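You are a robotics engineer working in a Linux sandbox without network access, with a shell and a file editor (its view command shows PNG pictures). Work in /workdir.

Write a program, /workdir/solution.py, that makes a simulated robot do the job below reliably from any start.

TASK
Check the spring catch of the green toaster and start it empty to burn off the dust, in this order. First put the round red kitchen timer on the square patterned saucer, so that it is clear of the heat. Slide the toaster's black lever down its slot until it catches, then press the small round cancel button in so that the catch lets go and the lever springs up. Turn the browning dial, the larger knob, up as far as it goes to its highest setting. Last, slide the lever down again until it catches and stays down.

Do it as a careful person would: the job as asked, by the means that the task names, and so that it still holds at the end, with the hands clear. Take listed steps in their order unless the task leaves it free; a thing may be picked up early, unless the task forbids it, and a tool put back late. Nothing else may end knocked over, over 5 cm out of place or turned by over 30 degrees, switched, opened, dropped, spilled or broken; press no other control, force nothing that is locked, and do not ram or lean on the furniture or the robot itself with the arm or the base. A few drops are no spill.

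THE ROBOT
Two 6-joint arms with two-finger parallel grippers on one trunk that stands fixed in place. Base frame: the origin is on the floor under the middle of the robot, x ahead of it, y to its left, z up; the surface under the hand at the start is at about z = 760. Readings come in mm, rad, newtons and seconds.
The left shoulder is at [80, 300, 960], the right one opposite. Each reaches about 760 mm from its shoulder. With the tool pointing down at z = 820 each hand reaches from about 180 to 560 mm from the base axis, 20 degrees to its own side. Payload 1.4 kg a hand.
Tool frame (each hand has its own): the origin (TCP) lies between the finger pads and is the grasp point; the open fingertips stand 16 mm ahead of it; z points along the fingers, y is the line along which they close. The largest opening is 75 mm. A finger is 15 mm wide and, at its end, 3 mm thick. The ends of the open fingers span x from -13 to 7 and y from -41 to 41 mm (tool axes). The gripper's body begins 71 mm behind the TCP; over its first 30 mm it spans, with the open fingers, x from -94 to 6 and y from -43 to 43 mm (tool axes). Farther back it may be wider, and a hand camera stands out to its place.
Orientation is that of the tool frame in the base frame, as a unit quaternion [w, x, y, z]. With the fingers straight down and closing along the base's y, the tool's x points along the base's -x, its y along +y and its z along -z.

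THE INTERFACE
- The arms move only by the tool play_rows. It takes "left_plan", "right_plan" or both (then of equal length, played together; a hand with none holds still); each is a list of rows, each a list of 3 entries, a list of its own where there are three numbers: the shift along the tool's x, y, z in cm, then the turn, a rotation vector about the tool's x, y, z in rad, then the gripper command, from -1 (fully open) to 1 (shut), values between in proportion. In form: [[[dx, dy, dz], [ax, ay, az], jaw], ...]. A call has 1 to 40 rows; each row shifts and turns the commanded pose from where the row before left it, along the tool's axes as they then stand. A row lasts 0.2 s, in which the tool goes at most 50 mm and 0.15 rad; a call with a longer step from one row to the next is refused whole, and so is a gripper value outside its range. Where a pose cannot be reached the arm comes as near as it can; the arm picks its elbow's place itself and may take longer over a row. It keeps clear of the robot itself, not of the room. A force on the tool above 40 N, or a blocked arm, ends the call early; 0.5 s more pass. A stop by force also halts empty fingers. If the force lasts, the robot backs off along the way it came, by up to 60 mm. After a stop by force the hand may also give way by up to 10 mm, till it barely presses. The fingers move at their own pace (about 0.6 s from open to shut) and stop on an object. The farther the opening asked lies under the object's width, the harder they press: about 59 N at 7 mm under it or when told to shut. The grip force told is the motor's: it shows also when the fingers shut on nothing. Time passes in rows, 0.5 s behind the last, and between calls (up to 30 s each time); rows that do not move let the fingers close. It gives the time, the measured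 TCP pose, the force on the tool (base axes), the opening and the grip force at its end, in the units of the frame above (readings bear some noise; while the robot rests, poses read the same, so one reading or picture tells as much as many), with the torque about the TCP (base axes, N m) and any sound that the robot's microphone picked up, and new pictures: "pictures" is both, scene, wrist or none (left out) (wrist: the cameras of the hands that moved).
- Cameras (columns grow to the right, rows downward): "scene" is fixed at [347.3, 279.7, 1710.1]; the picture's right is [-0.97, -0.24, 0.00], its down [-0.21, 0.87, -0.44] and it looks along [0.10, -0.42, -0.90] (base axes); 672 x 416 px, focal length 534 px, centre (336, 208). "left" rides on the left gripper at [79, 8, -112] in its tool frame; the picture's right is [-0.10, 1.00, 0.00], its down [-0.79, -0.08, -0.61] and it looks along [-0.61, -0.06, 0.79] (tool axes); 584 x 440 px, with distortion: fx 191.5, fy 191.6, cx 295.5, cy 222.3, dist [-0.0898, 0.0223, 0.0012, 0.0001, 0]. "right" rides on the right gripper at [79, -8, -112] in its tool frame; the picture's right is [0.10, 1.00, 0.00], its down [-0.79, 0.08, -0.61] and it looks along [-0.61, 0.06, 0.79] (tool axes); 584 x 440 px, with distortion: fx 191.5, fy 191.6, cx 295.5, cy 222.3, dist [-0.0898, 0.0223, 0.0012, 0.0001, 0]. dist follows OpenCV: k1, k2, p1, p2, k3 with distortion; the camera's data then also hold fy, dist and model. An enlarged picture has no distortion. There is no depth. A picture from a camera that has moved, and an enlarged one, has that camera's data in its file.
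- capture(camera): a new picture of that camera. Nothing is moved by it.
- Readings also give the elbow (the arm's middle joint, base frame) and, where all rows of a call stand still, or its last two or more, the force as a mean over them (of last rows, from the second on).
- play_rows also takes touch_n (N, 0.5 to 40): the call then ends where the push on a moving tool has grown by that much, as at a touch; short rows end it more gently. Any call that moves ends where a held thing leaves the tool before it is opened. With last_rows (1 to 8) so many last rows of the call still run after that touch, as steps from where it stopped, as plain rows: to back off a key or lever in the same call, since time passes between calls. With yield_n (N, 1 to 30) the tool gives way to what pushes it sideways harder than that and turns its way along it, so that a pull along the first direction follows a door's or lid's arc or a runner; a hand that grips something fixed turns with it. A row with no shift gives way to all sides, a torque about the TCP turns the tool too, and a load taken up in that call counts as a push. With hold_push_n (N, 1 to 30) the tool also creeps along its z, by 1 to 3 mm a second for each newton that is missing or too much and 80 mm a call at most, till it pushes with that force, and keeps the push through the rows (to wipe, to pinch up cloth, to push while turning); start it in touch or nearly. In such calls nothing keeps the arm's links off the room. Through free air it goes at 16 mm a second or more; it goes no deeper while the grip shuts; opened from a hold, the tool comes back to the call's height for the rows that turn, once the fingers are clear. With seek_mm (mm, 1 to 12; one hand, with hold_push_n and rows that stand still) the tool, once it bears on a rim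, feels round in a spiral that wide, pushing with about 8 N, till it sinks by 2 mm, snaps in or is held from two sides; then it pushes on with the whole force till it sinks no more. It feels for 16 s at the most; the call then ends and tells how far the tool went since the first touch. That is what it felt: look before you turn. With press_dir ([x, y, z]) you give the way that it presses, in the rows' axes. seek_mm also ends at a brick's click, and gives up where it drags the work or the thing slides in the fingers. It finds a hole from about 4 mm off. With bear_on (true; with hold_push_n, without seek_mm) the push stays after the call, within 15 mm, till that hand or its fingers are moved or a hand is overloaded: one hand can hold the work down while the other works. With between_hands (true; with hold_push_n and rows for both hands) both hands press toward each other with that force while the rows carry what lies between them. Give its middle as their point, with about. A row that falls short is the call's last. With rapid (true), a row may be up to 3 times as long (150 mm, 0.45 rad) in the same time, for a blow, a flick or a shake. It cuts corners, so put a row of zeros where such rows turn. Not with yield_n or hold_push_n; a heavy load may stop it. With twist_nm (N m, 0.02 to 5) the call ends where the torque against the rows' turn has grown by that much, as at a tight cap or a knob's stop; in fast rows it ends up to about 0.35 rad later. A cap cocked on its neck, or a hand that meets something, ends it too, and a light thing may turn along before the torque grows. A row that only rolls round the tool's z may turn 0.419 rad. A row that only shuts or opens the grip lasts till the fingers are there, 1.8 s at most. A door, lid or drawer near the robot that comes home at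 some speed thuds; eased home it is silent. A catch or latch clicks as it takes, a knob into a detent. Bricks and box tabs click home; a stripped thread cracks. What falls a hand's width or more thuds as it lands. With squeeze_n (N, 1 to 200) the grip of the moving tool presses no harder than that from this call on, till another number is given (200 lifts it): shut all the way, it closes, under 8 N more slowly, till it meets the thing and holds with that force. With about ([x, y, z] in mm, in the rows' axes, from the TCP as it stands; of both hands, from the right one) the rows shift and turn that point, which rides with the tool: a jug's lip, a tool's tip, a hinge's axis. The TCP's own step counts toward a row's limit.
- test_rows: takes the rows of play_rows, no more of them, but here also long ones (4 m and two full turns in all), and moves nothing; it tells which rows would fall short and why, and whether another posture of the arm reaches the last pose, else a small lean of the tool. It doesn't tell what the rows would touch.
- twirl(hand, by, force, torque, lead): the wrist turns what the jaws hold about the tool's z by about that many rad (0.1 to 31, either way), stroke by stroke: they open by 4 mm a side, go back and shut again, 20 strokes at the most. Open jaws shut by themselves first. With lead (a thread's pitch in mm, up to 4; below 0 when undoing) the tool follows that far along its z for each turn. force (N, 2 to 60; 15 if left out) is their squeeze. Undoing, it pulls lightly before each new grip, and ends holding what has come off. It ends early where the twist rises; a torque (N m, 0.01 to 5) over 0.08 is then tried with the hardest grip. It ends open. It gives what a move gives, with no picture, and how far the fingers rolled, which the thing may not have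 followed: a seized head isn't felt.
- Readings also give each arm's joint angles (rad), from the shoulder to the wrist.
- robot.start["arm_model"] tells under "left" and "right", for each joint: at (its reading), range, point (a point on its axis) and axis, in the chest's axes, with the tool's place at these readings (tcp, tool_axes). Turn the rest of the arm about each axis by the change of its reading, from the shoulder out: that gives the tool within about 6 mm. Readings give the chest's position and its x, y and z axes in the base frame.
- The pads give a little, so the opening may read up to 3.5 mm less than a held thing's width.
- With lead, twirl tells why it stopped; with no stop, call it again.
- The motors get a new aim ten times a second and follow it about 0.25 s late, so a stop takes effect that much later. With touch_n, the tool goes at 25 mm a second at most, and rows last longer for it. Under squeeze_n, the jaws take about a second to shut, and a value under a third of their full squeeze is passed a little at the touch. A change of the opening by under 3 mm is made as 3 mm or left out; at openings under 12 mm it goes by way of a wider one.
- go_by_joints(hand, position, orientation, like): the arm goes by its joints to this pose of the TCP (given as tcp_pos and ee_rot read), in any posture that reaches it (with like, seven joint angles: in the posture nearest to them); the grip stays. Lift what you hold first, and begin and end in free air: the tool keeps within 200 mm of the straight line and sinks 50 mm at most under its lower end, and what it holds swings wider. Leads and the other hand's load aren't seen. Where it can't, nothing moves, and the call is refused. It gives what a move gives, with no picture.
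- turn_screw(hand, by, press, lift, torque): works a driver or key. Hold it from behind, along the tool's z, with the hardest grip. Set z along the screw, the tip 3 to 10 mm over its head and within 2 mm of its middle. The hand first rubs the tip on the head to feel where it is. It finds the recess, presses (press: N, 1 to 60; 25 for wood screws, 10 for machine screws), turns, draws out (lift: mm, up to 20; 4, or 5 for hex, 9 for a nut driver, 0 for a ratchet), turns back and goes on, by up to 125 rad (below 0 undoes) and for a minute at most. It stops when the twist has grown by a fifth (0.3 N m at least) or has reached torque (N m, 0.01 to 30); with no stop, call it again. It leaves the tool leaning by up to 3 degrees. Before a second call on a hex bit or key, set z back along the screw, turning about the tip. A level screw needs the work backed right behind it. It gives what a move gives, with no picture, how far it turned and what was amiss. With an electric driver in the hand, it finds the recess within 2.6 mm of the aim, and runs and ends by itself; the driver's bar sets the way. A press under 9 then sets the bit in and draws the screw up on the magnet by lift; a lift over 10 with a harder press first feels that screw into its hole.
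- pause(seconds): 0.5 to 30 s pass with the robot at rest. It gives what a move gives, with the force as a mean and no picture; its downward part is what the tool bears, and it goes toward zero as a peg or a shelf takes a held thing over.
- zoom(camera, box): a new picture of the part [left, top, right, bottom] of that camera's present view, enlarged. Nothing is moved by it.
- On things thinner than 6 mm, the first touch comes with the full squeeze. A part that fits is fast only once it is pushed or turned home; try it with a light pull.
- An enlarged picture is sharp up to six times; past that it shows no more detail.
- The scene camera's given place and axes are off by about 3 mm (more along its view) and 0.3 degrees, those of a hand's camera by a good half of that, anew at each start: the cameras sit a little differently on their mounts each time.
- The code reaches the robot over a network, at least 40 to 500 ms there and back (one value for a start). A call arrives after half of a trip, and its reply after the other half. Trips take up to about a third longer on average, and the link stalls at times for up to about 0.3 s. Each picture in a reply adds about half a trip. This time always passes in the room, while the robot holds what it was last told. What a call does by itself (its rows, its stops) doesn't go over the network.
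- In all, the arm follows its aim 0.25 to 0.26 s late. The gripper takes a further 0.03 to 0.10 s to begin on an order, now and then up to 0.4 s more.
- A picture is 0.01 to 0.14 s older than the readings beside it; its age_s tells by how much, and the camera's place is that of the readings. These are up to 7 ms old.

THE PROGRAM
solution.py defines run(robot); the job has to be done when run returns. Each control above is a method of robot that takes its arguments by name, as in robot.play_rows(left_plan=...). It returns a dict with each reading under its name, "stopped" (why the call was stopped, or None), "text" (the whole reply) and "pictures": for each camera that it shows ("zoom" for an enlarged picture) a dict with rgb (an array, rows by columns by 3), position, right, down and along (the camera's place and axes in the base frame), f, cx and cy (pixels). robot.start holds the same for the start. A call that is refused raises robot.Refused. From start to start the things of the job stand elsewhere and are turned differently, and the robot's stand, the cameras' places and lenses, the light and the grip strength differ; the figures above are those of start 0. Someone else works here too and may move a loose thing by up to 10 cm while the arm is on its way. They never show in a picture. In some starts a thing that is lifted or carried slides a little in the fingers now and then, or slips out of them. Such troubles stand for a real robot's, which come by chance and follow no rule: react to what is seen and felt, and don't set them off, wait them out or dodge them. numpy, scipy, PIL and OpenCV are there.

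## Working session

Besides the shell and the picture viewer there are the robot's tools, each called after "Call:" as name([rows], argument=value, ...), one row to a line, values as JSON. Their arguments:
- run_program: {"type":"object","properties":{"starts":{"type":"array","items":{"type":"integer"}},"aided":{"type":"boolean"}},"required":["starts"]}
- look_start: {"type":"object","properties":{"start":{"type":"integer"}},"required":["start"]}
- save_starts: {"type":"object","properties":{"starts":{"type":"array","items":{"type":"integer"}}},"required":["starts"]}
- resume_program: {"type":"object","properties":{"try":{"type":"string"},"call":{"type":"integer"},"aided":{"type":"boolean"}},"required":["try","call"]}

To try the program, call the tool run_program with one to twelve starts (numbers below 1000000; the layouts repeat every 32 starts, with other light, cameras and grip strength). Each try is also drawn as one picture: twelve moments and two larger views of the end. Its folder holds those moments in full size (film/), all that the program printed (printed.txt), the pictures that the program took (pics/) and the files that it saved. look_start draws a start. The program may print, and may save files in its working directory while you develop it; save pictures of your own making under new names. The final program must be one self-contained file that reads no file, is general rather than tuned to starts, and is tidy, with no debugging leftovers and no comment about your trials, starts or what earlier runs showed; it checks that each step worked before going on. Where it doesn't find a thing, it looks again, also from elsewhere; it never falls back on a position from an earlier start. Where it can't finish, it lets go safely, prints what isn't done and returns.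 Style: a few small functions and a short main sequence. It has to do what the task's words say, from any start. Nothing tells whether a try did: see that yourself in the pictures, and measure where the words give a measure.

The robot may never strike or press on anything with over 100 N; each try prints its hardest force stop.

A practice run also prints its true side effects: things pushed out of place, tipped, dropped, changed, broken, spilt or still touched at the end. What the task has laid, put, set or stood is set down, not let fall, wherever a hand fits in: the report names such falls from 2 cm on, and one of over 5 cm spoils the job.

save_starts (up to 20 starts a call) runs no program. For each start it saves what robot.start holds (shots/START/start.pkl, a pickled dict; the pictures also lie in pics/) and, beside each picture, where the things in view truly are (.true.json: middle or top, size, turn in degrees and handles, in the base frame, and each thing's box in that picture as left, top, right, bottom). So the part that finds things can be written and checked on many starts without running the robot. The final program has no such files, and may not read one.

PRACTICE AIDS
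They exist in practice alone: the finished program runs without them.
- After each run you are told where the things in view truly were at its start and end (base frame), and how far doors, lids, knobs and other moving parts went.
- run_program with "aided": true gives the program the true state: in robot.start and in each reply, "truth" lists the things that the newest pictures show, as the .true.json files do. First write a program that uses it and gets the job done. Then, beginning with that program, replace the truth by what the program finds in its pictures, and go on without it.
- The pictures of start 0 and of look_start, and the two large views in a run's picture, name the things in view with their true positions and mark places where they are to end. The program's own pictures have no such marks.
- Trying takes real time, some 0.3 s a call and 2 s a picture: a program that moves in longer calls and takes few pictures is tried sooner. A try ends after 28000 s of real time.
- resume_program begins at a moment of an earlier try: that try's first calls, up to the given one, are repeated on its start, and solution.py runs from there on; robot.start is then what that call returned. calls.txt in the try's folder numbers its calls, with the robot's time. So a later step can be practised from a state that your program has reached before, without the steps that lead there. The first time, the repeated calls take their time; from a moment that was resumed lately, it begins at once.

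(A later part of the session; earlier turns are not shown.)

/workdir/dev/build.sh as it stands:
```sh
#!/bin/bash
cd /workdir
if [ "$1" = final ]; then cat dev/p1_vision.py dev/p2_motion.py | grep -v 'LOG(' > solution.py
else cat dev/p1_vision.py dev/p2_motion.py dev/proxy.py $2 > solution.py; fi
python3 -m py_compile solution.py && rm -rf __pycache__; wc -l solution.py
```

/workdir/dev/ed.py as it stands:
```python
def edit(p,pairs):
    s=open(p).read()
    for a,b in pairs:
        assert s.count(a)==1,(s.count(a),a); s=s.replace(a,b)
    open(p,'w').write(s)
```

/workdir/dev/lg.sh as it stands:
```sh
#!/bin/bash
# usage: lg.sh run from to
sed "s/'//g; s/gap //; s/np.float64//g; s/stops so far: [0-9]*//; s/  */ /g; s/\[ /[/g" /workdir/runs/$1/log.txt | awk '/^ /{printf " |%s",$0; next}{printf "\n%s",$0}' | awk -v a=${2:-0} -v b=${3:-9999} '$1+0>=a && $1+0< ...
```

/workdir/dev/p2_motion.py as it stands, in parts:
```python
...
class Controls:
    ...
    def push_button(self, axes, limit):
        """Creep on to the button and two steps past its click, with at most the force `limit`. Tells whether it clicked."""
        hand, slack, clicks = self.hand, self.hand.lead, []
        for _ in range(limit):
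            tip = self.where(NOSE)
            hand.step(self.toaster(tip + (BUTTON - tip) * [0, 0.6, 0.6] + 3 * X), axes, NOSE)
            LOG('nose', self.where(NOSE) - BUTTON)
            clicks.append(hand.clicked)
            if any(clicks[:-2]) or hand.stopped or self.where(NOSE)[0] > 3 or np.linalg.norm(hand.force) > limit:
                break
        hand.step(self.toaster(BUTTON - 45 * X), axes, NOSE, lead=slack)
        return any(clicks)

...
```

```bash
cd /workdir && for d in runs/045_*; do r=$(basename $d); echo == $r; dev/lg.sh $r 0 9999 400 > /tmp/l.txt; grep -n -i -B3 -A1 "force" /tmp/l.txt | sed 's/ e[0-9]* / /; s/| lead \[[^]]*\]//g' | cut -c1-190; done 2>&1 | head -70; for r in 045_start1031 045_start1025 045_start1013; do echo == $r;  dev/lg.sh $r 0 9999 400 | sed -n '/BUTTON$/,/BUTTON END/p' | sed 's/ e[0-9]* / /; s/| lead \[[^]]*\]//g; s/{.*}//' | cut -c1-150; done
```

```text
== 045_start1003
== 045_start1013
58-57 t60.1 r 1 [540.2 -76.1 874.3] F [-13.8 -5.6 14.2] 33.6   | nose [-8.2 0.5 101.7] lag [-8.9 -8.4 -48.4]
59-58 t61.1 r 2 [540. -76.2 873.4] F [-10.5 -1.4 14.9] 33.6   | nose [-8.4 0.4 100.8] lag [-11.7 -11.5 -50.9]
60-59 t61.8 r 1 [540.2 -76. 869.4] F [-8. -0.3 16. ] 33.6   | nose [-8.2 0.6 96.8] lag [-13.5 -12.5 -50.3]
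61:60 t63.1 r 1 [540.5 -75.8 854.4] F [-0.2 0. 1.8] 33.6 , the hardest at 40 N stopped in row 1 (right hand): the force on the tool passed its limit at 40 N (the readings are from after the 
62-61 t64.9 r 6 [540.4 -75.7 854.3] F [-0.6 -0.3 1.3] 33.6 , the hardest at 40 N  
--
161-160 t172.1 r 1 [534.4 -75.3 871.4] F [-8.9 -1.2 14.1] 33.6 , the hardest at 40 N   | nose [-9.5 0.3 98.5] lag [-8.8 -9.8 -44.4]
162-161 t172.8 r 1 [534.3 -75.2 871. ] F [-10.1 -2.2 15. ] 33.6 , the hardest at 40 N   | nose [-9.6 0.4 98.1] lag [-9.7 -10.5 -47.4]
163-162 t173.6 r 1 [534. -75.3 860.3] F [-5.5 -1.5 8.8] 33.6 , the hardest at 40 N   | nose [-9.9 0.3 87.4] lag [-10.8 -11.7 -40. ]
164:163 t174.2 r 2 [534.4 -75.3 853. ] F [-0.9 -0.2 1.6] 33.6 , the hardest at 40 N stopped in row 1 (right hand): the force on the tool passed its limit at 40 N (the readings are from after
165-164 t176.0 r 6 [534.3 -75.1 853. ] F [-0.2 0.2 1.5] 33.6 , the hardest at 40 N  
== 045_start1019
== 045_start1022
64-63 t80.7 r 1 [538.9 -75.9 868.8] F [-13.1 -4.3 14.4] 33.6   | nose [-9.2 0.7 96.7] lag [-19.5 -25.4 -57.6]
65-64 t81.7 r 1 [538.9 -75.8 868.6] F [-9.8 -2.3 15.1] 33.6   | nose [-9.2 0.8 96.5] lag [-22.3 -28.1 -60.4]
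66-65 t82.8 r 1 [538.9 -76. 867.4] F [-10.4 -3.1 14.3] 33.6   | nose [-9.2 0.5 95.3] lag [-23.8 -29.1 -62.2]
67:66 t84.3 r 1 [539.4 -75.6 851.2] F [-0.6 -0.7 1.7] 33.6 , the hardest at 40 N stopped in row 1 (right hand): the force on the tool passed its limit at 40 N (the readings are from after th
68-67 t86.3 r 6 [539.3 -75.4 851.2] F [-0.6 -1.1 1.3] 33.6 , the hardest at 40 N  
--
174-173 t225.3 r 1 [537.5 -76. 865.3] F [-11.6 -2.2 14.1] 33.6 , the hardest at 40 N   | nose [-9.1 0.1 93.5] lag [-13.5 -18.9 -57.6]
175-174 t226.3 r 1 [537.4 -75.7 864.5] F [-9.5 -0.8 15.5] 33.6 , the hardest at 40 N   | nose [-9.2 0.4 92.7] lag [-15.7 -20.5 -59.9]
176-175 t227.3 r 1 [537.3 -75.7 863.3] F [-10.6 -2.8 15. ] 33.6 , the hardest at 40 N   | nose [-9.3 0.4 91.5] lag [-16.7 -20.9 -61.9]
177:176 t228.7 r 1 [538.2 -75.8 848.1] F [-0.9 -0.8 2.2] 33.6 , the hardest at 40 N stopped in row 1 (right hand): the force on the tool passed its limit at 40 N (the readings are from after
178-177 t230.7 r 6 [538.1 -75.6 848.1] F [-1.4 -0.5 1.7] 33.6 , the hardest at 40 N  
== 045_start1025
49-48 t54.6 r 2 [586.8 -129.1 874.8] F [-5.9 -0.5 13. ] 33.6   | nose [-9. -0.5 100.9] lag [-6.4 -7.6 -35.1]
50-49 t55.5 r 1 [586.6 -129. 872.2] F [-8.3 -3.1 12.8] 33.6   | nose [-9.2 -0.4 98.3] lag [-6.3 -7.9 -36. ]
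51-50 t56.3 r 1 [586.6 -129. 870.7] F [-7.7 -1.7 12.5] 33.6   | nose [-9.2 -0.4 96.8] lag [-7.3 -9.7 -37.9]
52:51 t57.5 r 1 [586.6 -128.2 853.9] F [-0.5 -0.2 0.7] 33.6 , the hardest at 40 N stopped in row 1 (right hand): the force on the tool passed its limit at 40 N (the readings are from after t
53-52 t59.4 r 6 [586.6 -128.1 853.8] F [-0.6 0.1 2.1] 33.6 , the hardest at 40 N  
== 045_start1028
== 045_start1031
161-160 t221.1 r 1 [581.4 -125.3 876.6] F [-9.5 -0.9 17.2] 33.6   | nose [-9. -1.5 95.6] lag [-21.4 -16.7 -57.1]
162-161 t222.1 r 1 [581.4 -125.2 876.1] F [-13.9 -2.8 17.7] 33.6   | nose [-9. -1.5 95. ] lag [-22.3 -17.3 -59.8]
163-162 t223.2 r 1 [581.4 -125.6 875.4] F [-13.5 -1.6 17.7] 33.6   | nose [-9. -1.9 94.3] lag [-24.8 -18.6 -62.2]
164:163 t224.7 r 1 [581.9 -124.8 860.9] F [-0.8 -0.5 2. ] 33.6 , the hardest at 44 N stopped in row 1 (right hand): the force on the tool passed its limit at 44 N (the readings are from afte
165-164 t226.8 r 6 [581.8 -124.6 861. ] F [-1.4 0.1 2.9] 33.6 , the hardest at 44 N  
== 045_start1031
68 zoom right  | sight [-2.2 -3.3 -3.8 -0.1 -1.8 -0.2]  | total [-10.2 -4.3 -18.4] [-3.2 -0. 1.1] | BUTTON
69 t94.7 r 5 [530.8 -88.5 848.4] F [-2.1 -1.7 2.6] 0.0  
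70 t96.2 r 3 [563.2 -89.2 841.9] F [-4.6 -3. 1.3] 0.0  
71 zoom right  | sight [8.7 3. 4.2 -1.3 -0.5 -0.3]  | total [-1.5 -1.3 -14.2] [-4.5 -0.5 0.7]
72 t98.3 r 3 [563.4 -91.5 814.7] F [-1.8 -1.8 3. ] 0.0  
73 t99.7 r 2 [575.2 -92.2 815.8] F [2.6 4.2 -1. ] 0.0  
74 t100.7 r 1 [574.7 -92. 815.5] F [0.2 1.3 0.2] 0.0  
75 t101.8 r 1 [573.1 -93. 814.8] F [2.8 1.6 1.2] 0.0  
76 t102.9 r 1 [573.6 -94.7 814.1] F [-2.9 -1.9 1.7] 0.0   | nose [-12.6 -1.6 -1.5]
77 t104.0 r 1 [577.4 -92.7 815.8] F [-2.1 -1.3 1.1] 0.0   | nose [-8.7 0.4 0.3]
78 t105.0 r 1 [579.6 -93.8 815.5] F [-4.9 -1.5 1. ] 0.0   | nose [-6.5 -0.6 -0. ]
79 t106.1 r 1 [581.2 -93.9 814. ] F [-5.8 -2.5 1.2] 0.0   | nose [-5. -0.8 -1.8]
80 t107.2 r 1 [582.6 -93.7 815. ] F [-2.1 1.2 1.9] 0.0 heard: pop, click   | nose [-3.6 -0.5 -0.7]
81 t108.3 r 1 [581.9 -94.9 810.5] F [-6.2 -0.5 3. ] 0.0   | nose [-4.3 -1.8 -5.3]
82 t109.4 r 1 [583.1 -94.8 810. ] F [-1.7 1. -0.2] 0.0   | nose [-3.1 -1.7 -5.8]
83 t112.3 r 10 [539.1 -96.1 804.4] F [4.3 2.6 -3.2] 0.0  
84 t114.2 r 5 [528.1 -132.5 915.9] F [6.8 3.7 -0.6] 74.8  
85 t115.2 r 1 [525.1 -128.4 914.8] F [-3.7 -2.9 -1.3] 74.8  
86 zoom right  | sight [-4.6 -3.5 -5. 1.3 0.9 0.5]  | total [-6.1 -4.8 -19.3] [-3.2 0.4 1.3] | BUTTON END
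== 045_start1025
56 zoom right  | sight [-0.4 -3.4 -3.1 0.1 -0.9 -0. ]  | total [-4.8 -12.7 -11. ] [-2.8 -1.2 1.2] | BUTTON
57 t64.5 r 5 [527.2 -92.9 837.8] F [-4.9 -4.8 1.2] 0.0 , the hardest at 40 N  
58 t65.9 r 4 [565.2 -90.2 835.4] F [-5.7 -3.8 1.5] 0.0 , the hardest at 40 N  
59 t66.7 r 1 [565.6 -92.5 834.6] F [0.4 0.7 1.4] 0.0 , the hardest at 40 N  
60 zoom right  | sight [3.7 3.3 3.6 -1. -0.8 -0.6]  | total [-1.2 -9.4 -7.4] [-3.9 -2. 0.7]
61 t68.2 r 3 [566.4 -96.1 805.6] F [-0.3 0.9 0. ] 0.0 , the hardest at 40 N  
62 t69.1 r 1 [569.1 -98. 806.5] F [-2.4 -1.3 1. ] 0.0 , the hardest at 40 N  
63 t70.5 r 3 [579.6 -97.2 810.6] F [-0.3 1.2 0.6] 0.0 , the hardest at 40 N  
64 t71.3 r 1 [578.7 -96.9 807.9] F [-4.8 -2.5 2.5] 0.0 , the hardest at 40 N  
65 t72.1 r 1 [581.6 -96.3 809. ] F [-6.5 -3.6 0.8] 0.0 , the hardest at 40 N   | nose [-10.2 0.7 0.3]
66 t73.1 r 1 [585. -95.8 809.2] F [-8.2 -5. 3.5] 0.0 , the hardest at 40 N   | nose [-6.8 1.2 0.4]
67 t73.9 r 1 [586.5 -97.2 807.7] F [-5.2 -2.5 1.1] 0.0 , the hardest at 40 N   | nose [-5.3 -0.3 -1.1]
68 t74.8 r 1 [586.7 -98. 803.6] F [-2.6 -0.9 1.6] 0.0 , the hardest at 40 N   | nose [-5.2 -1.1 -5.3]
69 t75.6 r 1 [587. -97.7 804. ] F [-5.9 -2.3 0.8] 0.0 , the hardest at 40 N   | nose [-4.9 -0.7 -5. ]
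70 t76.4 r 1 [588.2 -98. 804.6] F [-0.1 2.5 -0.8] 0.0 heard: pop, click , the hardest at 40 N   | nose [-3.6 -1. -4.3]
71 t77.2 r 1 [588.2 -98.2 803.4] F [-10.3 -3. 3.1] 0.0 , the hardest at 40 N   | nose [-3.6 -1.2 -5.5]
72 t78.1 r 1 [589.2 -98.9 803.9] F [-5.4 -0.3 1.9] 0.0 , the hardest at 40 N   | nose [-2.7 -1.9 -5. ]
73 t80.7 r 10 [548. -99.1 800. ] F [7.5 3.7 -4.8] 0.0 , the hardest at 40 N  
74 t82.3 r 5 [537.4 -133.4 908.7] F [6.2 3.3 -1.6] 74.9 , the hardest at 40 N  
75 zoom right  | sight [-3.1 -1.3 -4.1 0.9 0.8 0.9]  | total [-4.2 -10.8 -11.5] [-2.9 -1.2 1.5] | BUTTON END
== 045_start1013
65 zoom right  | sight [2.4 -3.5 -2. 0.2 -0.3 0.3]  | total [-4.7 -3. -8.7] [0.6 -1.9 -0.3] | BUTTON
66 t69.8 r 5 [476.8 -43.5 835.2] F [-3.7 -5.4 2. ] 0.0 , the hardest at 40 N  
67 t71.1 r 4 [512.3 -40.8 831.6] F [-3.6 -3.5 1.4] 0.0 , the hardest at 40 N  
68 zoom right  | sight [6.3 2.6 0.8 -0.8 -1.6 -0.1]  | total [1.5 -0.5 -8. ] [-0.2 -3.5 -0.4]
69 t72.3 r 2 [516.1 -42.4 809.3] F [-2.7 -1.8 1. ] 0.0 , the hardest at 40 N  
70 t73.5 r 3 [526.9 -43.6 809.7] F [-2.2 -1.3 2.3] 0.0 , the hardest at 40 N  
71 t74.3 r 1 [529.3 -43.3 808.2] F [-3.9 -3.1 0.8] 0.0 , the hardest at 40 N   | nose [-9.8 0.7 -1.2]
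72 t75.0 r 1 [532.2 -42.2 808.5] F [-4.2 -3.2 2.1] 0.0 , the hardest at 40 N   | nose [-6.9 1.8 -0.8]
73 t75.8 r 1 [533.9 -43.2 809.3] F [-4.2 -2.8 2.1] 0.0 , the hardest at 40 N   | nose [-5.2 0.8 -0. ]
74 t76.6 r 1 [534.4 -44.7 806.2] F [-6.7 -6.4 2.6] 0.0 , the hardest at 40 N   | nose [-4.7 -0.8 -3.2]
75 t77.4 r 1 [535.6 -44.3 805.3] F [0.3 3.3 -0.3] 0.0 heard: pop, click , the hardest at 40 N   | nose [-3.6 -0.3 -4.3]
76 t78.1 r 1 [536.2 -43.9 804.9] F [-5.3 -0.5 2.4] 0.0 , the hardest at 40 N   | nose [-3. 0.2 -4.7]
77 t78.9 r 1 [536.8 -45.1 804.8] F [-4.3 0.1 -0.9] 0.0 , the hardest at 40 N   | nose [-2.3 -1.2 -4.7]
78 t81.5 r 10 [494.8 -45.7 800.6] F [4.7 6. -3. ] 0.0 , the hardest at 40 N  
79 t83.1 r 5 [488.5 -75. 910.4] F [1.2 -0.2 -1.7] 74.8 , the hardest at 40 N  
80 t83.8 r 1 [480. -76.5 908.3] F [2.9 3. 0.1] 74.8 , the hardest at 40 N  
81 zoom right  | sight [-5.9 -1.9 -2.4 0.6 1.5 0.5]  | total [-4.4 -2.3 -10.4] [0.4 -2. 0.1] | BUTTON END
```

```bash
cd /workdir && python3 - <<'E'
import sys; sys.path.insert(0,'dev')
from ed import edit
edit('dev/p2_motion.py',[('any(clicks[:-2])','any(clicks[:-3])'),
 ('"""Creep on to the button and two steps past its click, with at most the force `limit`. Tells whether it clicked."""',
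  '"""Creep on to the button and three steps past its click, up to the force `limit`. Tells whether it clicked."""')])
E
dev/build.sh final && cp solution.py dev/final_046.py && diff dev/final_032.py solution.py; grep -n -E "LOG|Proxy|open\(" solution.py; awk 'length>130' solution.py | wc -l
```

```text
626 solution.py
242c242
<         self.stopped, self.heard = reply.get("stopped"), "heard" in reply.get("text", "")
---
>         self.stopped, self.clicked = reply.get("stopped"), "click" in reply.get("text", "")
534,535c534,535
<         """Creep on to the button until a sound is heard or the force reaches `limit`, then draw back."""
<         hand, slack = self.hand, self.hand.lead
---
>         """Creep on to the button and three steps past its click, up to the force `limit`. Tells whether it clicked."""
>         hand, slack, clicks = self.hand, self.hand.lead, []
539c539,540
<             if hand.heard or hand.stopped or self.where(NOSE)[0] > 3 or np.linalg.norm(hand.force) > limit:
---
>             clicks.append(hand.clicked)
>             if any(clicks[:-3]) or hand.stopped or self.where(NOSE)[0] > 3 or np.linalg.norm(hand.force) > limit:
541a543
>         return any(clicks)
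544,546c546,548
<         """Press the button with the shut fingers, harder each time, until the lever is seen to be up."""
<         axes = self.tool(roll=-25)
<         for limit in (14, 22, 32):
---
>         """Press the button with the shut fingers, harder each time, until it has clicked and the lever is seen to be up."""
>         axes, clicked = self.tool(roll=-25), False
>         for limit in (16, 24, 32):
548c550,551
<             self.go(BUTTON + [-32, 0, 20], axes, within=4)
---
>             self.go(BUTTON + [-62, 0, 20], axes, within=12)  # down past the lever, well in front of it
>             self.go(BUTTON + [-32, 0, 20], axes, within=4, pace=12)
552,555c555,560
<                 self.push_button(axes, limit)
<             if "lever up" in self.survey():
<                 return
<         raise Unfinished("the lever did not spring up")
---
>                 clicked |= self.push_button(axes, limit)
>             released = "lever up" in self.survey()
>             if clicked and released:
>                 break
>         if not released:
>             raise Unfinished("the lever did not spring up")
0
```

Call:
run_program(starts=[2000,2001,2002,2003,2004,2005,2006,2007,2008,2009,2010])

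```text
start 2000: the program ran to its end; ended at 278 s after 200 calls; force stops 0; side effects: none; picture: runs/046_start2000/film.png
truly, at the start (base frame, mm): kitchen timer middle [643.0, -80.0, 967.0], turned 91.0 degrees; square patterned saucer middle [762.0, 161.0, 768.0], turned 2.0 degrees; toaster lever middle [711.0, -80.0, 886.0], slid to -0.0 (shut 0.0, open 76.0); toaster cancel button middle [605.0, -50.0, 798.0], slid to -0.0 (shut 0.0, open 2.0); toaster browning dial middle [602.0, -110.0, 798.0], turned to 100.0 degrees (shut 0.0, open 250.0); red napkin middle [520.0, 350.0, 760.0], its own corners [[630.0, 240.0, 760.0], [630.0, 460.0, 760.0], [410.0, 460.0, 760.0], [410.0, 240.0, 760.0]], 100% lying open; green napkin middle [521.0, -551.0, 762.0], its own corners [[574.0, -605.0, 760.0], [575.0, -604.0, 761.0], [574.0, -603.0, 761.0], [571.0, -605.0, 762.0]], 26% lying open; dial middle [642.0, -81.0, 997.0], turned to 0.0 degrees (shut 0.0, open 355.0); toaster middle [742.0, -80.0, 855.0], turned -90.0 degrees; water jug middle [758.0, -523.0, 840.0], turned -70.0 degrees; pot of thyme middle [820.0, 340.0, 896.0], turned 77.0 degrees; table fork middle [531.0, -700.0, 761.0], turned 0.0 degrees
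truly, at the end (base frame, mm): kitchen timer middle [760.0, 159.0, 781.0], turned 116.0 degrees; square patterned saucer middle [762.0, 161.0, 768.0], turned 2.0 degrees; toaster lever middle [711.0, -80.0, 811.0], slid to 75.4 (shut 0.0, open 76.0); toaster cancel button middle [605.0, -49.0, 798.0], slid to -0.0 (shut 0.0, open 2.0); toaster browning dial middle [601.0, -109.0, 798.0], turned to 250.0 degrees (shut 0.0, open 250.0); red napkin middle [520.0, 350.0, 760.0], its own corners [[630.0, 240.0, 760.0], [630.0, 460.0, 760.0], [410.0, 460.0, 760.0], [410.0, 240.0, 760.0]], 100% lying open; green napkin middle [521.0, -551.0, 762.0], its own corners [[574.0, -605.0, 760.0], [575.0, -604.0, 761.0], [574.0, -603.0, 761.0], [571.0, -605.0, 762.0]], 26% lying open; dial middle [760.0, 159.0, 812.0], turned to 0.0 degrees (shut 0.0, open 355.0); toaster middle [742.0, -80.0, 855.0], turned -90.0 degrees; pot of thyme middle [820.0, 340.0, 896.0], turned 77.0 degrees; water jug middle [758.0, -523.0, 840.0], turned -70.0 degrees
truly, parts that move: toaster lever slides from 0 (shut) to 76 (open) mm: -0 at the start, -0 to 76 on the way, 75.4 at the end; toaster cancel button slides from 0 (shut) to 2 (open) mm: -0 at the start, -0 to 2 on the way, -0 at the end; toaster browning dial turns from 0 (shut) to 250 (open) degrees: 100 at the start, 100 to 250 on the way, 250 at the end; dial turns from 0 (shut) to 355 (open) degrees: 0 at the start, 0 to 0 on the way, 0 at the end

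start 2001: the program ran to its end; ended at 256 s after 178 calls; force stops 0; side effects: none; picture: runs/046_start2001/film.png
truly, at the start (base frame, mm): kitchen timer middle [643.0, -130.0, 967.0], turned 91.0 degrees; square patterned saucer middle [709.0, 98.0, 768.0], turned 86.0 degrees; toaster lever middle [711.0, -130.0, 886.0], slid to -0.0 (shut 0.0, open 76.0); toaster cancel button middle [605.0, -100.0, 798.0], slid to -0.0 (shut 0.0, open 2.0); toaster browning dial middle [602.0, -160.0, 798.0], turned to 100.0 degrees (shut 0.0, open 250.0); red napkin middle [520.0, 300.0, 760.0], its own corners [[630.0, 190.0, 760.0], [630.0, 410.0, 760.0], [410.0, 410.0, 760.0], [410.0, 190.0, 760.0]], 100% lying open; dial middle [642.0, -131.0, 997.0], turned to 0.0 degrees (shut 0.0, open 355.0); green napkin middle [521.0, -601.0, 762.0], its own corners [[574.0, -655.0, 760.0], [575.0, -654.0, 761.0], [574.0, -653.0, 761.0], [571.0, -655.0, 762.0]], 26% lying open; toaster middle [742.0, -130.0, 855.0], turned -90.0 degrees; pot of thyme middle [820.0, 290.0, 896.0], turned 77.0 degrees; water jug middle [758.0, -573.0, 840.0], turned -70.0 degrees
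truly, at the end (base frame, mm): kitchen timer middle [710.0, 93.0, 781.0], turned 118.0 degrees; square patterned saucer middle [709.0, 98.0, 768.0], turned 85.0 degrees; toaster lever middle [711.0, -129.0, 811.0], slid to 75.4 (shut 0.0, open 76.0); toaster cancel button middle [605.0, -99.0, 798.0], slid to -0.0 (shut 0.0, open 2.0); toaster browning dial middle [601.0, -159.0, 798.0], turned to 250.0 degrees (shut 0.0, open 250.0); red napkin middle [520.0, 300.0, 760.0], its own corners [[630.0, 190.0, 760.0], [630.0, 410.0, 760.0], [410.0, 410.0, 760.0], [410.0, 190.0, 760.0]], 100% lying open; green napkin middle [521.0, -601.0, 762.0], its own corners [[574.0, -655.0, 760.0], [575.0, -654.0, 761.0], [574.0, -653.0, 761.0], [571.0, -655.0, 762.0]], 26% lying open; dial middle [710.0, 93.0, 812.0], turned to 0.0 degrees (shut 0.0, open 355.0); toaster middle [742.0, -130.0, 855.0], turned -90.0 degrees; pot of thyme middle [820.0, 290.0, 896.0], turned 77.0 degrees
truly, parts that move: toaster lever slides from 0 (shut) to 76 (open) mm: -0 at the start, -0 to 75.6 on the way, 75.4 at the end; toaster cancel button slides from 0 (shut) to 2 (open) mm: -0 at the start, -0 to 2 on the way, -0 at the end; toaster browning dial turns from 0 (shut) to 250 (open) degrees: 100 at the start, 99.9 to 250 on the way, 250 at the end; dial turns from 0 (shut) to 355 (open) degrees: 0 at the start, 0 to 0 on the way, 0 at the end

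start 2002: the program ran to its end; ended at 205 s after 194 calls; force stops 0; side effects: none; picture: runs/046_start2002/film.png
truly, at the start (base frame, mm): kitchen timer middle [643.0, -80.0, 967.0], turned 91.0 degrees; square patterned saucer middle [607.0, 118.0, 768.0], turned 74.0 degrees; toaster lever middle [711.0, -80.0, 886.0], slid to -0.0 (shut 0.0, open 76.0); toaster cancel button middle [605.0, -50.0, 798.0], slid to -0.0 (shut 0.0, open 2.0); toaster browning dial middle [602.0, -110.0, 798.0], turned to 100.0 degrees (shut 0.0, open 250.0); red napkin middle [520.0, 350.0, 760.0], its own corners [[630.0, 240.0, 760.0], [630.0, 460.0, 760.0], [410.0, 460.0, 760.0], [410.0, 240.0, 760.0]], 100% lying open; green napkin middle [521.0, -551.0, 762.0], its own corners [[574.0, -605.0, 760.0], [575.0, -604.0, 761.0], [574.0, -603.0, 761.0], [571.0, -605.0, 762.0]], 26% lying open; dial middle [642.0, -81.0, 997.0], turned to 0.0 degrees (shut 0.0, open 355.0); toaster middle [742.0, -80.0, 855.0], turned -90.0 degrees; water jug middle [758.0, -523.0, 840.0], turned -70.0 degrees; pot of thyme middle [820.0, 340.0, 896.0], turned 77.0 degrees; table fork middle [531.0, -700.0, 761.0], turned 0.0 degrees
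truly, at the end (base frame, mm): kitchen timer middle [612.0, 119.0, 781.0], turned 106.0 degrees; square patterned saucer middle [607.0, 118.0, 768.0], turned 74.0 degrees; toaster lever middle [711.0, -79.0, 811.0], slid to 75.4 (shut 0.0, open 76.0); toaster cancel button middle [605.0, -48.0, 798.0], slid to -0.0 (shut 0.0, open 2.0); toaster browning dial middle [601.0, -108.0, 798.0], turned to 250.0 degrees (shut 0.0, open 250.0); red napkin middle [520.0, 350.0, 760.0], its own corners [[630.0, 240.0, 760.0], [630.0, 460.0, 760.0], [410.0, 460.0, 760.0], [410.0, 240.0, 760.0]], 100% lying open; dial middle [612.0, 119.0, 812.0], turned to 0.0 degrees (shut 0.0, open 355.0); green napkin middle [521.0, -551.0, 762.0], its own corners [[574.0, -605.0, 760.0], [575.0, -604.0, 761.0], [574.0, -603.0, 761.0], [571.0, -605.0, 762.0]], 26% lying open; toaster middle [742.0, -79.0, 855.0], turned -90.0 degrees; water jug middle [758.0, -523.0, 840.0], turned -70.0 degrees; pot of thyme middle [820.0, 340.0, 896.0], turned 77.0 degrees; table fork middle [531.0, -700.0, 761.0], turned 0.0 degrees
truly, parts that move: toaster lever slides from 0 (shut) to 76 (open) mm: -0 at the start, -0 to 75.9 on the way, 75.4 at the end; toaster cancel button slides from 0 (shut) to 2 (open) mm: -0 at the start, -0 to 2 on the way, -0 at the end; toaster browning dial turns from 0 (shut) to 250 (open) degrees: 100 at the start, 100 to 250 on the way, 250 at the end; dial turns from 0 (shut) to 355 (open) degrees: 0 at the start, 0 to 0 on the way, 0 at the end

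start 2003: the program ran to its end; ended at 245 s after 190 calls; force stops 1, the hardest at 40 N; side effects: none; picture: runs/046_start2003/film.png
truly, at the start (base frame, mm): kitchen timer middle [593.0, -130.0, 967.0], turned 91.0 degrees; square patterned saucer middle [653.0, 66.0, 768.0], turned -74.0 degrees; toaster lever middle [661.0, -130.0, 886.0], slid to -0.0 (shut 0.0, open 76.0); toaster cancel button middle [555.0, -100.0, 798.0], slid to -0.0 (shut 0.0, open 2.0); toaster browning dial middle [552.0, -160.0, 798.0], turned to 100.0 degrees (shut 0.0, open 250.0); red napkin middle [470.0, 300.0, 760.0], its own corners [[580.0, 190.0, 760.0], [580.0, 410.0, 760.0], [360.0, 410.0, 760.0], [360.0, 190.0, 760.0]], 100% lying open; dial middle [592.0, -131.0, 997.0], turned to 0.0 degrees (shut 0.0, open 355.0); green napkin middle [471.0, -601.0, 762.0], its own corners [[524.0, -655.0, 760.0], [525.0, -654.0, 761.0], [524.0, -653.0, 761.0], [521.0, -655.0, 762.0]], 26% lying open; toaster middle [692.0, -130.0, 855.0], turned -90.0 degrees; pot of thyme middle [770.0, 290.0, 896.0], turned 77.0 degrees; water jug middle [708.0, -573.0, 840.0], turned -70.0 degrees
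truly, at the end (base frame, mm): kitchen timer middle [653.0, 71.0, 781.0], turned 105.0 degrees; square patterned saucer middle [653.0, 66.0, 768.0], turned -74.0 degrees; toaster lever middle [661.0, -129.0, 811.0], slid to 75.4 (shut 0.0, open 76.0); toaster cancel button middle [555.0, -99.0, 798.0], slid to -0.0 (shut 0.0, open 2.0); toaster browning dial middle [551.0, -159.0, 798.0], turned to 250.0 degrees (shut 0.0, open 250.0); red napkin middle [470.0, 300.0, 760.0], its own corners [[580.0, 190.0, 760.0], [580.0, 410.0, 760.0], [360.0, 410.0, 760.0], [360.0, 190.0, 760.0]], 100% lying open; green napkin middle [471.0, -601.0, 762.0], its own corners [[524.0, -655.0, 760.0], [525.0, -654.0, 761.0], [524.0, -653.0, 761.0], [521.0, -655.0, 762.0]], 26% lying open; toaster middle [692.0, -129.0, 855.0], turned -90.0 degrees; dial middle [653.0, 71.0, 812.0], turned to 0.1 degrees (shut 0.0, open 355.0); pot of thyme middle [770.0, 290.0, 896.0], turned 77.0 degrees; water jug middle [708.0, -573.0, 840.0], turned -70.0 degrees
truly, parts that move: toaster lever slides from 0 (shut) to 76 (open) mm: -0 at the start, -0 to 75.7 on the way, 75.4 at the end; toaster cancel button slides from 0 (shut) to 2 (open) mm: -0 at the start, -0 to 2 on the way, -0 at the end; toaster browning dial turns from 0 (shut) to 250 (open) degrees: 100 at the start, 99.8 to 250 on the way, 250 at the end; dial turns from 0 (shut) to 355 (open) degrees: 0 at the start, 0 to 0.1 on the way, 0.1 at the end

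start 2004: the program ran to its end; ended at 217 s after 186 calls; force stops 1, the hardest at 40 N; side effects: none; picture: runs/046_start2004/film.png
truly, at the start (base frame, mm): kitchen timer middle [593.0, -130.0, 967.0], turned 91.0 degrees; square patterned saucer middle [681.0, 118.0, 768.0], turned 84.0 degrees; toaster lever middle [661.0, -130.0, 886.0], slid to -0.0 (shut 0.0, open 76.0); toaster cancel button middle [555.0, -100.0, 798.0], slid to -0.0 (shut 0.0, open 2.0); toaster browning dial middle [552.0, -160.0, 798.0], turned to 100.0 degrees (shut 0.0, open 250.0); red napkin middle [470.0, 300.0, 760.0], its own corners [[580.0, 190.0, 760.0], [580.0, 410.0, 760.0], [360.0, 410.0, 760.0], [360.0, 190.0, 760.0]], 100% lying open; dial middle [592.0, -131.0, 997.0], turned to 0.0 degrees (shut 0.0, open 355.0); green napkin middle [471.0, -601.0, 762.0], its own corners [[524.0, -655.0, 760.0], [525.0, -654.0, 761.0], [524.0, -653.0, 761.0], [521.0, -655.0, 762.0]], 26% lying open; toaster middle [692.0, -130.0, 855.0], turned -90.0 degrees; pot of thyme middle [770.0, 290.0, 896.0], turned 77.0 degrees; water jug middle [708.0, -573.0, 840.0], turned -70.0 degrees
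truly, at the end (base frame, mm): kitchen timer middle [684.0, 115.0, 781.0], turned 118.0 degrees; square patterned saucer middle [681.0, 118.0, 768.0], turned 84.0 degrees; toaster lever middle [661.0, -130.0, 811.0], slid to 75.4 (shut 0.0, open 76.0); toaster cancel button middle [555.0, -99.0, 798.0], slid to -0.0 (shut 0.0, open 2.0); toaster browning dial middle [551.0, -159.0, 798.0], turned to 250.0 degrees (shut 0.0, open 250.0); red napkin middle [470.0, 300.0, 760.0], its own corners [[580.0, 190.0, 760.0], [580.0, 410.0, 760.0], [360.0, 410.0, 760.0], [360.0, 190.0, 760.0]], 100% lying open; green napkin middle [471.0, -601.0, 762.0], its own corners [[524.0, -655.0, 760.0], [525.0, -654.0, 761.0], [524.0, -653.0, 761.0], [521.0, -655.0, 762.0]], 26% lying open; dial middle [684.0, 115.0, 812.0], turned to 0.3 degrees (shut 0.0, open 355.0); toaster middle [692.0, -130.0, 855.0], turned -90.0 degrees; pot of thyme middle [770.0, 290.0, 896.0], turned 77.0 degrees; water jug middle [708.0, -573.0, 840.0], turned -70.0 degrees
truly, parts that move: toaster lever slides from 0 (shut) to 76 (open) mm: -0 at the start, -0 to 75.9 on the way, 75.4 at the end; toaster cancel button slides from 0 (shut) to 2 (open) mm: -0 at the start, -0 to 2 on the way, -0 at the end; toaster browning dial turns from 0 (shut) to 250 (open) degrees: 100 at the start, 100 to 250 on the way, 250 at the end; dial turns from 0 (shut) to 355 (open) degrees: 0 at the start, 0 to 0.3 on the way, 0.3 at the end

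start 2005: the program ran to its end; ended at 205 s after 191 calls; force stops 0; side effects: none; picture: runs/046_start2005/film.png
truly, at the start (base frame, mm): kitchen timer middle [593.0, -80.0, 967.0], turned 91.0 degrees; square patterned saucer middle [603.0, 151.0, 768.0], turned -178.0 degrees; toaster lever middle [661.0, -80.0, 886.0], slid to -0.0 (shut 0.0, open 76.0); toaster cancel button middle [555.0, -50.0, 798.0], slid to -0.0 (shut 0.0, open 2.0); toaster browning dial middle [552.0, -110.0, 798.0], turned to 100.0 degrees (shut 0.0, open 250.0); red napkin middle [470.0, 350.0, 760.0], its own corners [[580.0, 240.0, 760.0], [580.0, 460.0, 760.0], [360.0, 460.0, 760.0], [360.0, 240.0, 760.0]], 100% lying open; green napkin middle [471.0, -551.0, 762.0], its own corners [[524.0, -605.0, 760.0], [525.0, -604.0, 761.0], [524.0, -603.0, 761.0], [521.0, -605.0, 762.0]], 26% lying open; dial middle [592.0, -81.0, 997.0], turned to 0.0 degrees (shut 0.0, open 355.0); toaster middle [692.0, -80.0, 855.0], turned -90.0 degrees; water jug middle [708.0, -523.0, 840.0], turned -70.0 degrees; pot of thyme middle [770.0, 340.0, 896.0], turned 77.0 degrees; table fork middle [481.0, -700.0, 761.0], turned 0.0 degrees
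truly, at the end (base frame, mm): kitchen timer middle [606.0, 147.0, 781.0], turned 112.0 degrees; square patterned saucer middle [603.0, 151.0, 768.0], turned -178.0 degrees; toaster lever middle [661.0, -80.0, 811.0], slid to 75.4 (shut 0.0, open 76.0); toaster cancel button middle [555.0, -50.0, 798.0], slid to -0.0 (shut 0.0, open 2.0); toaster browning dial middle [551.0, -110.0, 798.0], turned to 250.0 degrees (shut 0.0, open 250.0); red napkin middle [470.0, 350.0, 760.0], its own corners [[580.0, 240.0, 760.0], [580.0, 460.0, 760.0], [360.0, 460.0, 760.0], [360.0, 240.0, 760.0]], 100% lying open; dial middle [606.0, 147.0, 812.0], turned to 0.1 degrees (shut 0.0, open 355.0); green napkin middle [471.0, -551.0, 762.0], its own corners [[524.0, -605.0, 760.0], [525.0, -604.0, 761.0], [524.0, -603.0, 761.0], [521.0, -605.0, 762.0]], 26% lying open; toaster middle [692.0, -80.0, 855.0], turned -90.0 degrees; water jug middle [708.0, -523.0, 840.0], turned -70.0 degrees; pot of thyme middle [770.0, 340.0, 896.0], turned 77.0 degrees; table fork middle [481.0, -700.0, 761.0], turned 0.0 degrees
truly, parts that move: toaster lever slides from 0 (shut) to 76 (open) mm: -0 at the start, -0 to 75.7 on the way, 75.4 at the end; toaster cancel button slides from 0 (shut) to 2 (open) mm: -0 at the start, -0 to 2 on the way, -0 at the end; toaster browning dial turns from 0 (shut) to 250 (open) degrees: 100 at the start, 100 to 250 on the way, 250 at the end; dial turns from 0 (shut) to 355 (open) degrees: 0 at the start, 0 to 0.1 on the way, 0.1 at the end

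start 2006: the program ran to its end; ended at 210 s after 176 calls; force stops 0; side effects: none; picture: runs/046_start2006/film.png
truly, at the start (base frame, mm): kitchen timer middle [593.0, -130.0, 967.0], turned 91.0 degrees; square patterned saucer middle [639.0, 87.0, 768.0], turned 163.0 degrees; toaster lever middle [661.0, -130.0, 886.0], slid to -0.0 (shut 0.0, open 76.0); toaster cancel button middle [555.0, -100.0, 798.0], slid to -0.0 (shut 0.0, open 2.0); toaster browning dial middle [552.0, -160.0, 798.0], turned to 100.0 degrees (shut 0.0, open 250.0); red napkin middle [470.0, 300.0, 760.0], its own corners [[580.0, 190.0, 760.0], [580.0, 410.0, 760.0], [360.0, 410.0, 760.0], [360.0, 190.0, 760.0]], 100% lying open; dial middle [592.0, -131.0, 997.0], turned to 0.0 degrees (shut 0.0, open 355.0); green napkin middle [471.0, -601.0, 762.0], its own corners [[524.0, -655.0, 760.0], [525.0, -654.0, 761.0], [524.0, -653.0, 761.0], [521.0, -655.0, 762.0]], 26% lying open; toaster middle [692.0, -130.0, 855.0], turned -90.0 degrees; pot of thyme middle [770.0, 290.0, 896.0], turned 77.0 degrees; water jug middle [708.0, -573.0, 840.0], turned -70.0 degrees
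truly, at the end (base frame, mm): kitchen timer middle [641.0, 80.0, 781.0], turned 108.0 degrees; square patterned saucer middle [639.0, 87.0, 768.0], turned 163.0 degrees; toaster lever middle [661.0, -130.0, 811.0], slid to 75.4 (shut 0.0, open 76.0); toaster cancel button middle [555.0, -100.0, 798.0], slid to -0.0 (shut 0.0, open 2.0); toaster browning dial middle [551.0, -160.0, 798.0], turned to 250.0 degrees (shut 0.0, open 250.0); red napkin middle [470.0, 300.0, 760.0], its own corners [[580.0, 190.0, 760.0], [580.0, 410.0, 760.0], [360.0, 410.0, 760.0], [360.0, 190.0, 760.0]], 100% lying open; dial middle [641.0, 80.0, 812.0], turned to 0.0 degrees (shut 0.0, open 355.0); green napkin middle [471.0, -601.0, 762.0], its own corners [[524.0, -655.0, 760.0], [525.0, -654.0, 761.0], [524.0, -653.0, 761.0], [521.0, -655.0, 762.0]], 26% lying open; toaster middle [692.0, -130.0, 855.0], turned -90.0 degrees; pot of thyme middle [770.0, 290.0, 896.0], turned 77.0 degrees; water jug middle [708.0, -573.0, 840.0], turned -70.0 degrees
truly, parts that move: toaster lever slides from 0 (shut) to 76 (open) mm: -0 at the start, -0 to 76 on the way, 75.4 at the end; toaster cancel button slides from 0 (shut) to 2 (open) mm: -0 at the start, -0 to 2 on the way, -0 at the end; toaster browning dial turns from 0 (shut) to 250 (open) degrees: 100 at the start, 99.9 to 250 on the way, 250 at the end; dial turns from 0 (shut) to 355 (open) degrees: 0 at the start, 0 to 0 on the way, 0 at the end

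start 2007: the program ran to its end; ended at 189 s after 184 calls; force stops 0; side effects: none; picture: runs/046_start2007/film.png
truly, at the start (base frame, mm): kitchen timer middle [593.0, -80.0, 967.0], turned 91.0 degrees; square patterned saucer middle [470.0, 100.0, 768.0], turned 5.0 degrees; toaster lever middle [661.0, -80.0, 886.0], slid to -0.0 (shut 0.0, open 76.0); toaster cancel button middle [555.0, -50.0, 798.0], slid to -0.0 (shut 0.0, open 2.0); toaster browning dial middle [552.0, -110.0, 798.0], turned to 100.0 degrees (shut 0.0, open 250.0); red napkin middle [470.0, 350.0, 760.0], its own corners [[580.0, 240.0, 760.0], [580.0, 460.0, 760.0], [360.0, 460.0, 760.0], [360.0, 240.0, 760.0]], 100% lying open; green napkin middle [471.0, -551.0, 762.0], its own corners [[524.0, -605.0, 760.0], [525.0, -604.0, 761.0], [524.0, -603.0, 761.0], [521.0, -605.0, 762.0]], 26% lying open; dial middle [592.0, -81.0, 997.0], turned to 0.0 degrees (shut 0.0, open 355.0); toaster middle [692.0, -80.0, 855.0], turned -90.0 degrees; water jug middle [708.0, -523.0, 840.0], turned -70.0 degrees; pot of thyme middle [770.0, 340.0, 896.0], turned 77.0 degrees; table fork middle [481.0, -700.0, 761.0], turned 0.0 degrees
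truly, at the end (base frame, mm): kitchen timer middle [469.0, 97.0, 781.0], turned 100.0 degrees; square patterned saucer middle [470.0, 100.0, 768.0], turned 5.0 degrees; toaster lever middle [661.0, -79.0, 811.0], slid to 75.4 (shut 0.0, open 76.0); toaster cancel button middle [555.0, -49.0, 798.0], slid to -0.0 (shut 0.0, open 2.0); toaster browning dial middle [551.0, -109.0, 798.0], turned to 250.0 degrees (shut 0.0, open 250.0); red napkin middle [470.0, 350.0, 760.0], its own corners [[580.0, 240.0, 760.0], [580.0, 460.0, 760.0], [360.0, 460.0, 760.0], [360.0, 240.0, 760.0]], 100% lying open; dial middle [469.0, 97.0, 812.0], turned to 0.0 degrees (shut 0.0, open 355.0); green napkin middle [471.0, -551.0, 762.0], its own corners [[524.0, -605.0, 760.0], [525.0, -604.0, 761.0], [524.0, -603.0, 761.0], [521.0, -605.0, 762.0]], 26% lying open; toaster middle [692.0, -80.0, 855.0], turned -90.0 degrees; water jug middle [708.0, -523.0, 840.0], turned -70.0 degrees; pot of thyme middle [770.0, 340.0, 896.0], turned 77.0 degrees; table fork middle [481.0, -700.0, 761.0], turned 0.0 degrees
truly, parts that move: toaster lever slides from 0 (shut) to 76 (open) mm: -0 at the start, -0 to 76 on the way, 75.4 at the end; toaster cancel button slides from 0 (shut) to 2 (open) mm: -0 at the start, -0 to 2 on the way, -0 at the end; toaster browning dial turns from 0 (shut) to 250 (open) degrees: 100 at the start, 100 to 250 on the way, 250 at the end; dial turns from 0 (shut) to 355 (open) degrees: 0 at the start, 0 to 0 on the way, 0 at the end

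start 2008: the program ran to its end; ended at 209 s after 185 calls; force stops 0; side effects: none; picture: runs/046_start2008/film.png
truly, at the start (base frame, mm): kitchen timer middle [593.0, -130.0, 967.0], turned 91.0 degrees; square patterned saucer middle [504.0, 80.0, 768.0], turned -34.0 degrees; toaster lever middle [661.0, -130.0, 886.0], slid to -0.0 (shut 0.0, open 76.0); toaster cancel button middle [555.0, -100.0, 798.0], slid to -0.0 (shut 0.0, open 2.0); toaster browning dial middle [552.0, -160.0, 798.0], turned to 100.0 degrees (shut 0.0, open 250.0); red napkin middle [470.0, 300.0, 760.0], its own corners [[580.0, 190.0, 760.0], [580.0, 410.0, 760.0], [360.0, 410.0, 760.0], [360.0, 190.0, 760.0]], 100% lying open; dial middle [592.0, -131.0, 997.0], turned to 0.0 degrees (shut 0.0, open 355.0); green napkin middle [471.0, -601.0, 762.0], its own corners [[524.0, -655.0, 760.0], [525.0, -654.0, 761.0], [524.0, -653.0, 761.0], [521.0, -655.0, 762.0]], 26% lying open; toaster middle [692.0, -130.0, 855.0], turned -90.0 degrees; pot of thyme middle [770.0, 290.0, 896.0], turned 77.0 degrees; water jug middle [708.0, -573.0, 840.0], turned -70.0 degrees
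truly, at the end (base frame, mm): kitchen timer middle [509.0, 78.0, 781.0], turned 102.0 degrees; square patterned saucer middle [504.0, 80.0, 768.0], turned -34.0 degrees; toaster lever middle [661.0, -129.0, 811.0], slid to 75.4 (shut 0.0, open 76.0); toaster cancel button middle [555.0, -99.0, 798.0], slid to -0.0 (shut 0.0, open 2.0); toaster browning dial middle [551.0, -159.0, 798.0], turned to 250.0 degrees (shut 0.0, open 250.0); red napkin middle [470.0, 300.0, 760.0], its own corners [[580.0, 190.0, 760.0], [580.0, 410.0, 760.0], [360.0, 410.0, 760.0], [360.0, 190.0, 760.0]], 100% lying open; dial middle [509.0, 78.0, 812.0], turned to 0.0 degrees (shut 0.0, open 355.0); green napkin middle [471.0, -601.0, 762.0], its own corners [[524.0, -655.0, 760.0], [525.0, -654.0, 761.0], [524.0, -653.0, 761.0], [521.0, -655.0, 762.0]], 26% lying open; toaster middle [692.0, -130.0, 855.0], turned -90.0 degrees; pot of thyme middle [770.0, 290.0, 896.0], turned 77.0 degrees; water jug middle [708.0, -573.0, 840.0], turned -70.0 degrees
truly, parts that move: toaster lever slides from 0 (shut) to 76 (open) mm: -0 at the start, -0 to 76 on the way, 75.4 at the end; toaster cancel button slides from 0 (shut) to 2 (open) mm: -0 at the start, -0 to 2 on the way, -0 at the end; toaster browning dial turns from 0 (shut) to 250 (open) degrees: 100 at the start, 99.8 to 250 on the way, 250 at the end; dial turns from 0 (shut) to 355 (open) degrees: 0 at the start, 0 to 0 on the way, 0 at the end

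start 2009: the program ran to its end; ended at 215 s after 198 calls; force stops 0; side effects: none; picture: runs/046_start2009/film.png
truly, at the start (base frame, mm): kitchen timer middle [593.0, -80.0, 967.0], turned 91.0 degrees; square patterned saucer middle [590.0, 145.0, 768.0], turned -87.0 degrees; toaster lever middle [661.0, -80.0, 886.0], slid to -0.0 (shut 0.0, open 76.0); toaster cancel button middle [555.0, -50.0, 798.0], slid to -0.0 (shut 0.0, open 2.0); toaster browning dial middle [552.0, -110.0, 798.0], turned to 100.0 degrees (shut 0.0, open 250.0); red napkin middle [470.0, 350.0, 760.0], its own corners [[580.0, 240.0, 760.0], [580.0, 460.0, 760.0], [360.0, 460.0, 760.0], [360.0, 240.0, 760.0]], 100% lying open; green napkin middle [471.0, -551.0, 762.0], its own corners [[524.0, -605.0, 760.0], [525.0, -604.0, 761.0], [524.0, -603.0, 761.0], [521.0, -605.0, 762.0]], 26% lying open; dial middle [592.0, -81.0, 997.0], turned to 0.0 degrees (shut 0.0, open 355.0); toaster middle [692.0, -80.0, 855.0], turned -90.0 degrees; water jug middle [708.0, -523.0, 840.0], turned -70.0 degrees; pot of thyme middle [770.0, 340.0, 896.0], turned 77.0 degrees; table fork middle [481.0, -700.0, 761.0], turned 0.0 degrees
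truly, at the end (base frame, mm): kitchen timer middle [592.0, 139.0, 781.0], turned 114.0 degrees; square patterned saucer middle [590.0, 145.0, 768.0], turned -87.0 degrees; toaster lever middle [661.0, -79.0, 811.0], slid to 75.4 (shut 0.0, open 76.0); toaster cancel button middle [555.0, -49.0, 798.0], slid to -0.0 (shut 0.0, open 2.0); toaster browning dial middle [551.0, -109.0, 798.0], turned to 250.0 degrees (shut 0.0, open 250.0); red napkin middle [470.0, 350.0, 760.0], its own corners [[580.0, 240.0, 760.0], [580.0, 460.0, 760.0], [360.0, 460.0, 760.0], [360.0, 240.0, 760.0]], 100% lying open; dial middle [592.0, 139.0, 812.0], turned to 0.0 degrees (shut 0.0, open 355.0); green napkin middle [471.0, -551.0, 762.0], its own corners [[524.0, -605.0, 760.0], [525.0, -604.0, 761.0], [524.0, -603.0, 761.0], [521.0, -605.0, 762.0]], 26% lying open; water jug middle [708.0, -523.0, 840.0], turned -70.0 degrees; pot of thyme middle [770.0, 340.0, 896.0], turned 77.0 degrees; toaster middle [692.0, -80.0, 855.0], turned -90.0 degrees; table fork middle [481.0, -700.0, 761.0], turned 0.0 degrees
truly, parts that move: toaster lever slides from 0 (shut) to 76 (open) mm: -0 at the start, -0 to 76 on the way, 75.4 at the end; toaster cancel button slides from 0 (shut) to 2 (open) mm: -0 at the start, -0 to 2 on the way, -0 at the end; toaster browning dial turns from 0 (shut) to 250 (open) degrees: 100 at the start, 100 to 250 on the way, 250 at the end; dial turns from 0 (shut) to 355 (open) degrees: 0 at the start, 0 to 0 on the way, 0 at the end

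start 2010: the program ran to its end; ended at 215 s after 190 calls; force stops 0; side effects: none; picture: runs/046_start2010/film.png
truly, at the start (base frame, mm): kitchen timer middle [593.0, -130.0, 967.0], turned 91.0 degrees; square patterned saucer middle [592.0, 57.0, 768.0], turned 139.0 degrees; toaster lever middle [661.0, -130.0, 886.0], slid to -0.0 (shut 0.0, open 76.0); toaster cancel button middle [555.0, -100.0, 798.0], slid to -0.0 (shut 0.0, open 2.0); toaster browning dial middle [552.0, -160.0, 798.0], turned to 100.0 degrees (shut 0.0, open 250.0); red napkin middle [470.0, 300.0, 760.0], its own corners [[580.0, 190.0, 760.0], [580.0, 410.0, 760.0], [360.0, 410.0, 760.0], [360.0, 190.0, 760.0]], 100% lying open; dial middle [592.0, -131.0, 997.0], turned to 0.0 degrees (shut 0.0, open 355.0); green napkin middle [471.0, -601.0, 762.0], its own corners [[524.0, -655.0, 760.0], [525.0, -654.0, 761.0], [524.0, -653.0, 761.0], [521.0, -655.0, 762.0]], 26% lying open; toaster middle [692.0, -130.0, 855.0], turned -90.0 degrees; pot of thyme middle [770.0, 290.0, 896.0], turned 77.0 degrees; water jug middle [708.0, -573.0, 840.0], turned -70.0 degrees
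truly, at the end (base frame, mm): kitchen timer middle [597.0, 57.0, 781.0], turned 106.0 degrees; square patterned saucer middle [592.0, 57.0, 768.0], turned 139.0 degrees; toaster lever middle [661.0, -129.0, 811.0], slid to 75.4 (shut 0.0, open 76.0); toaster cancel button middle [555.0, -99.0, 798.0], slid to -0.0 (shut 0.0, open 2.0); toaster browning dial middle [551.0, -159.0, 798.0], turned to 250.0 degrees (shut 0.0, open 250.0); red napkin middle [470.0, 300.0, 760.0], its own corners [[580.0, 190.0, 760.0], [580.0, 410.0, 760.0], [360.0, 410.0, 760.0], [360.0, 190.0, 760.0]], 100% lying open; dial middle [597.0, 57.0, 812.0], turned to 0.0 degrees (shut 0.0, open 355.0); green napkin middle [471.0, -601.0, 762.0], its own corners [[524.0, -655.0, 760.0], [525.0, -654.0, 761.0], [524.0, -653.0, 761.0], [521.0, -655.0, 762.0]], 26% lying open; toaster middle [692.0, -130.0, 855.0], turned -90.0 degrees; pot of thyme middle [770.0, 290.0, 896.0], turned 77.0 degrees; water jug middle [708.0, -573.0, 840.0], turned -70.0 degrees
truly, parts that move: toaster lever slides from 0 (shut) to 76 (open) mm: -0 at the start, -0 to 75.8 on the way, 75.4 at the end; toaster cancel button slides from 0 (shut) to 2 (open) mm: -0 at the start, -0 to 2 on the way, -0 at the end; toaster browning dial turns from 0 (shut) to 250 (open) degrees: 100 at the start, 100 to 250 on the way, 250 at the end; dial turns from 0 (shut) to 355 (open) degrees: 0 at the start, 0 to 0 on the way, 0 at the end
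```

```bash
cd /workdir && cmp solution.py dev/final_046.py && echo same && cat runs/046_*/printed.txt | wc -c
```

```text
same
0
```

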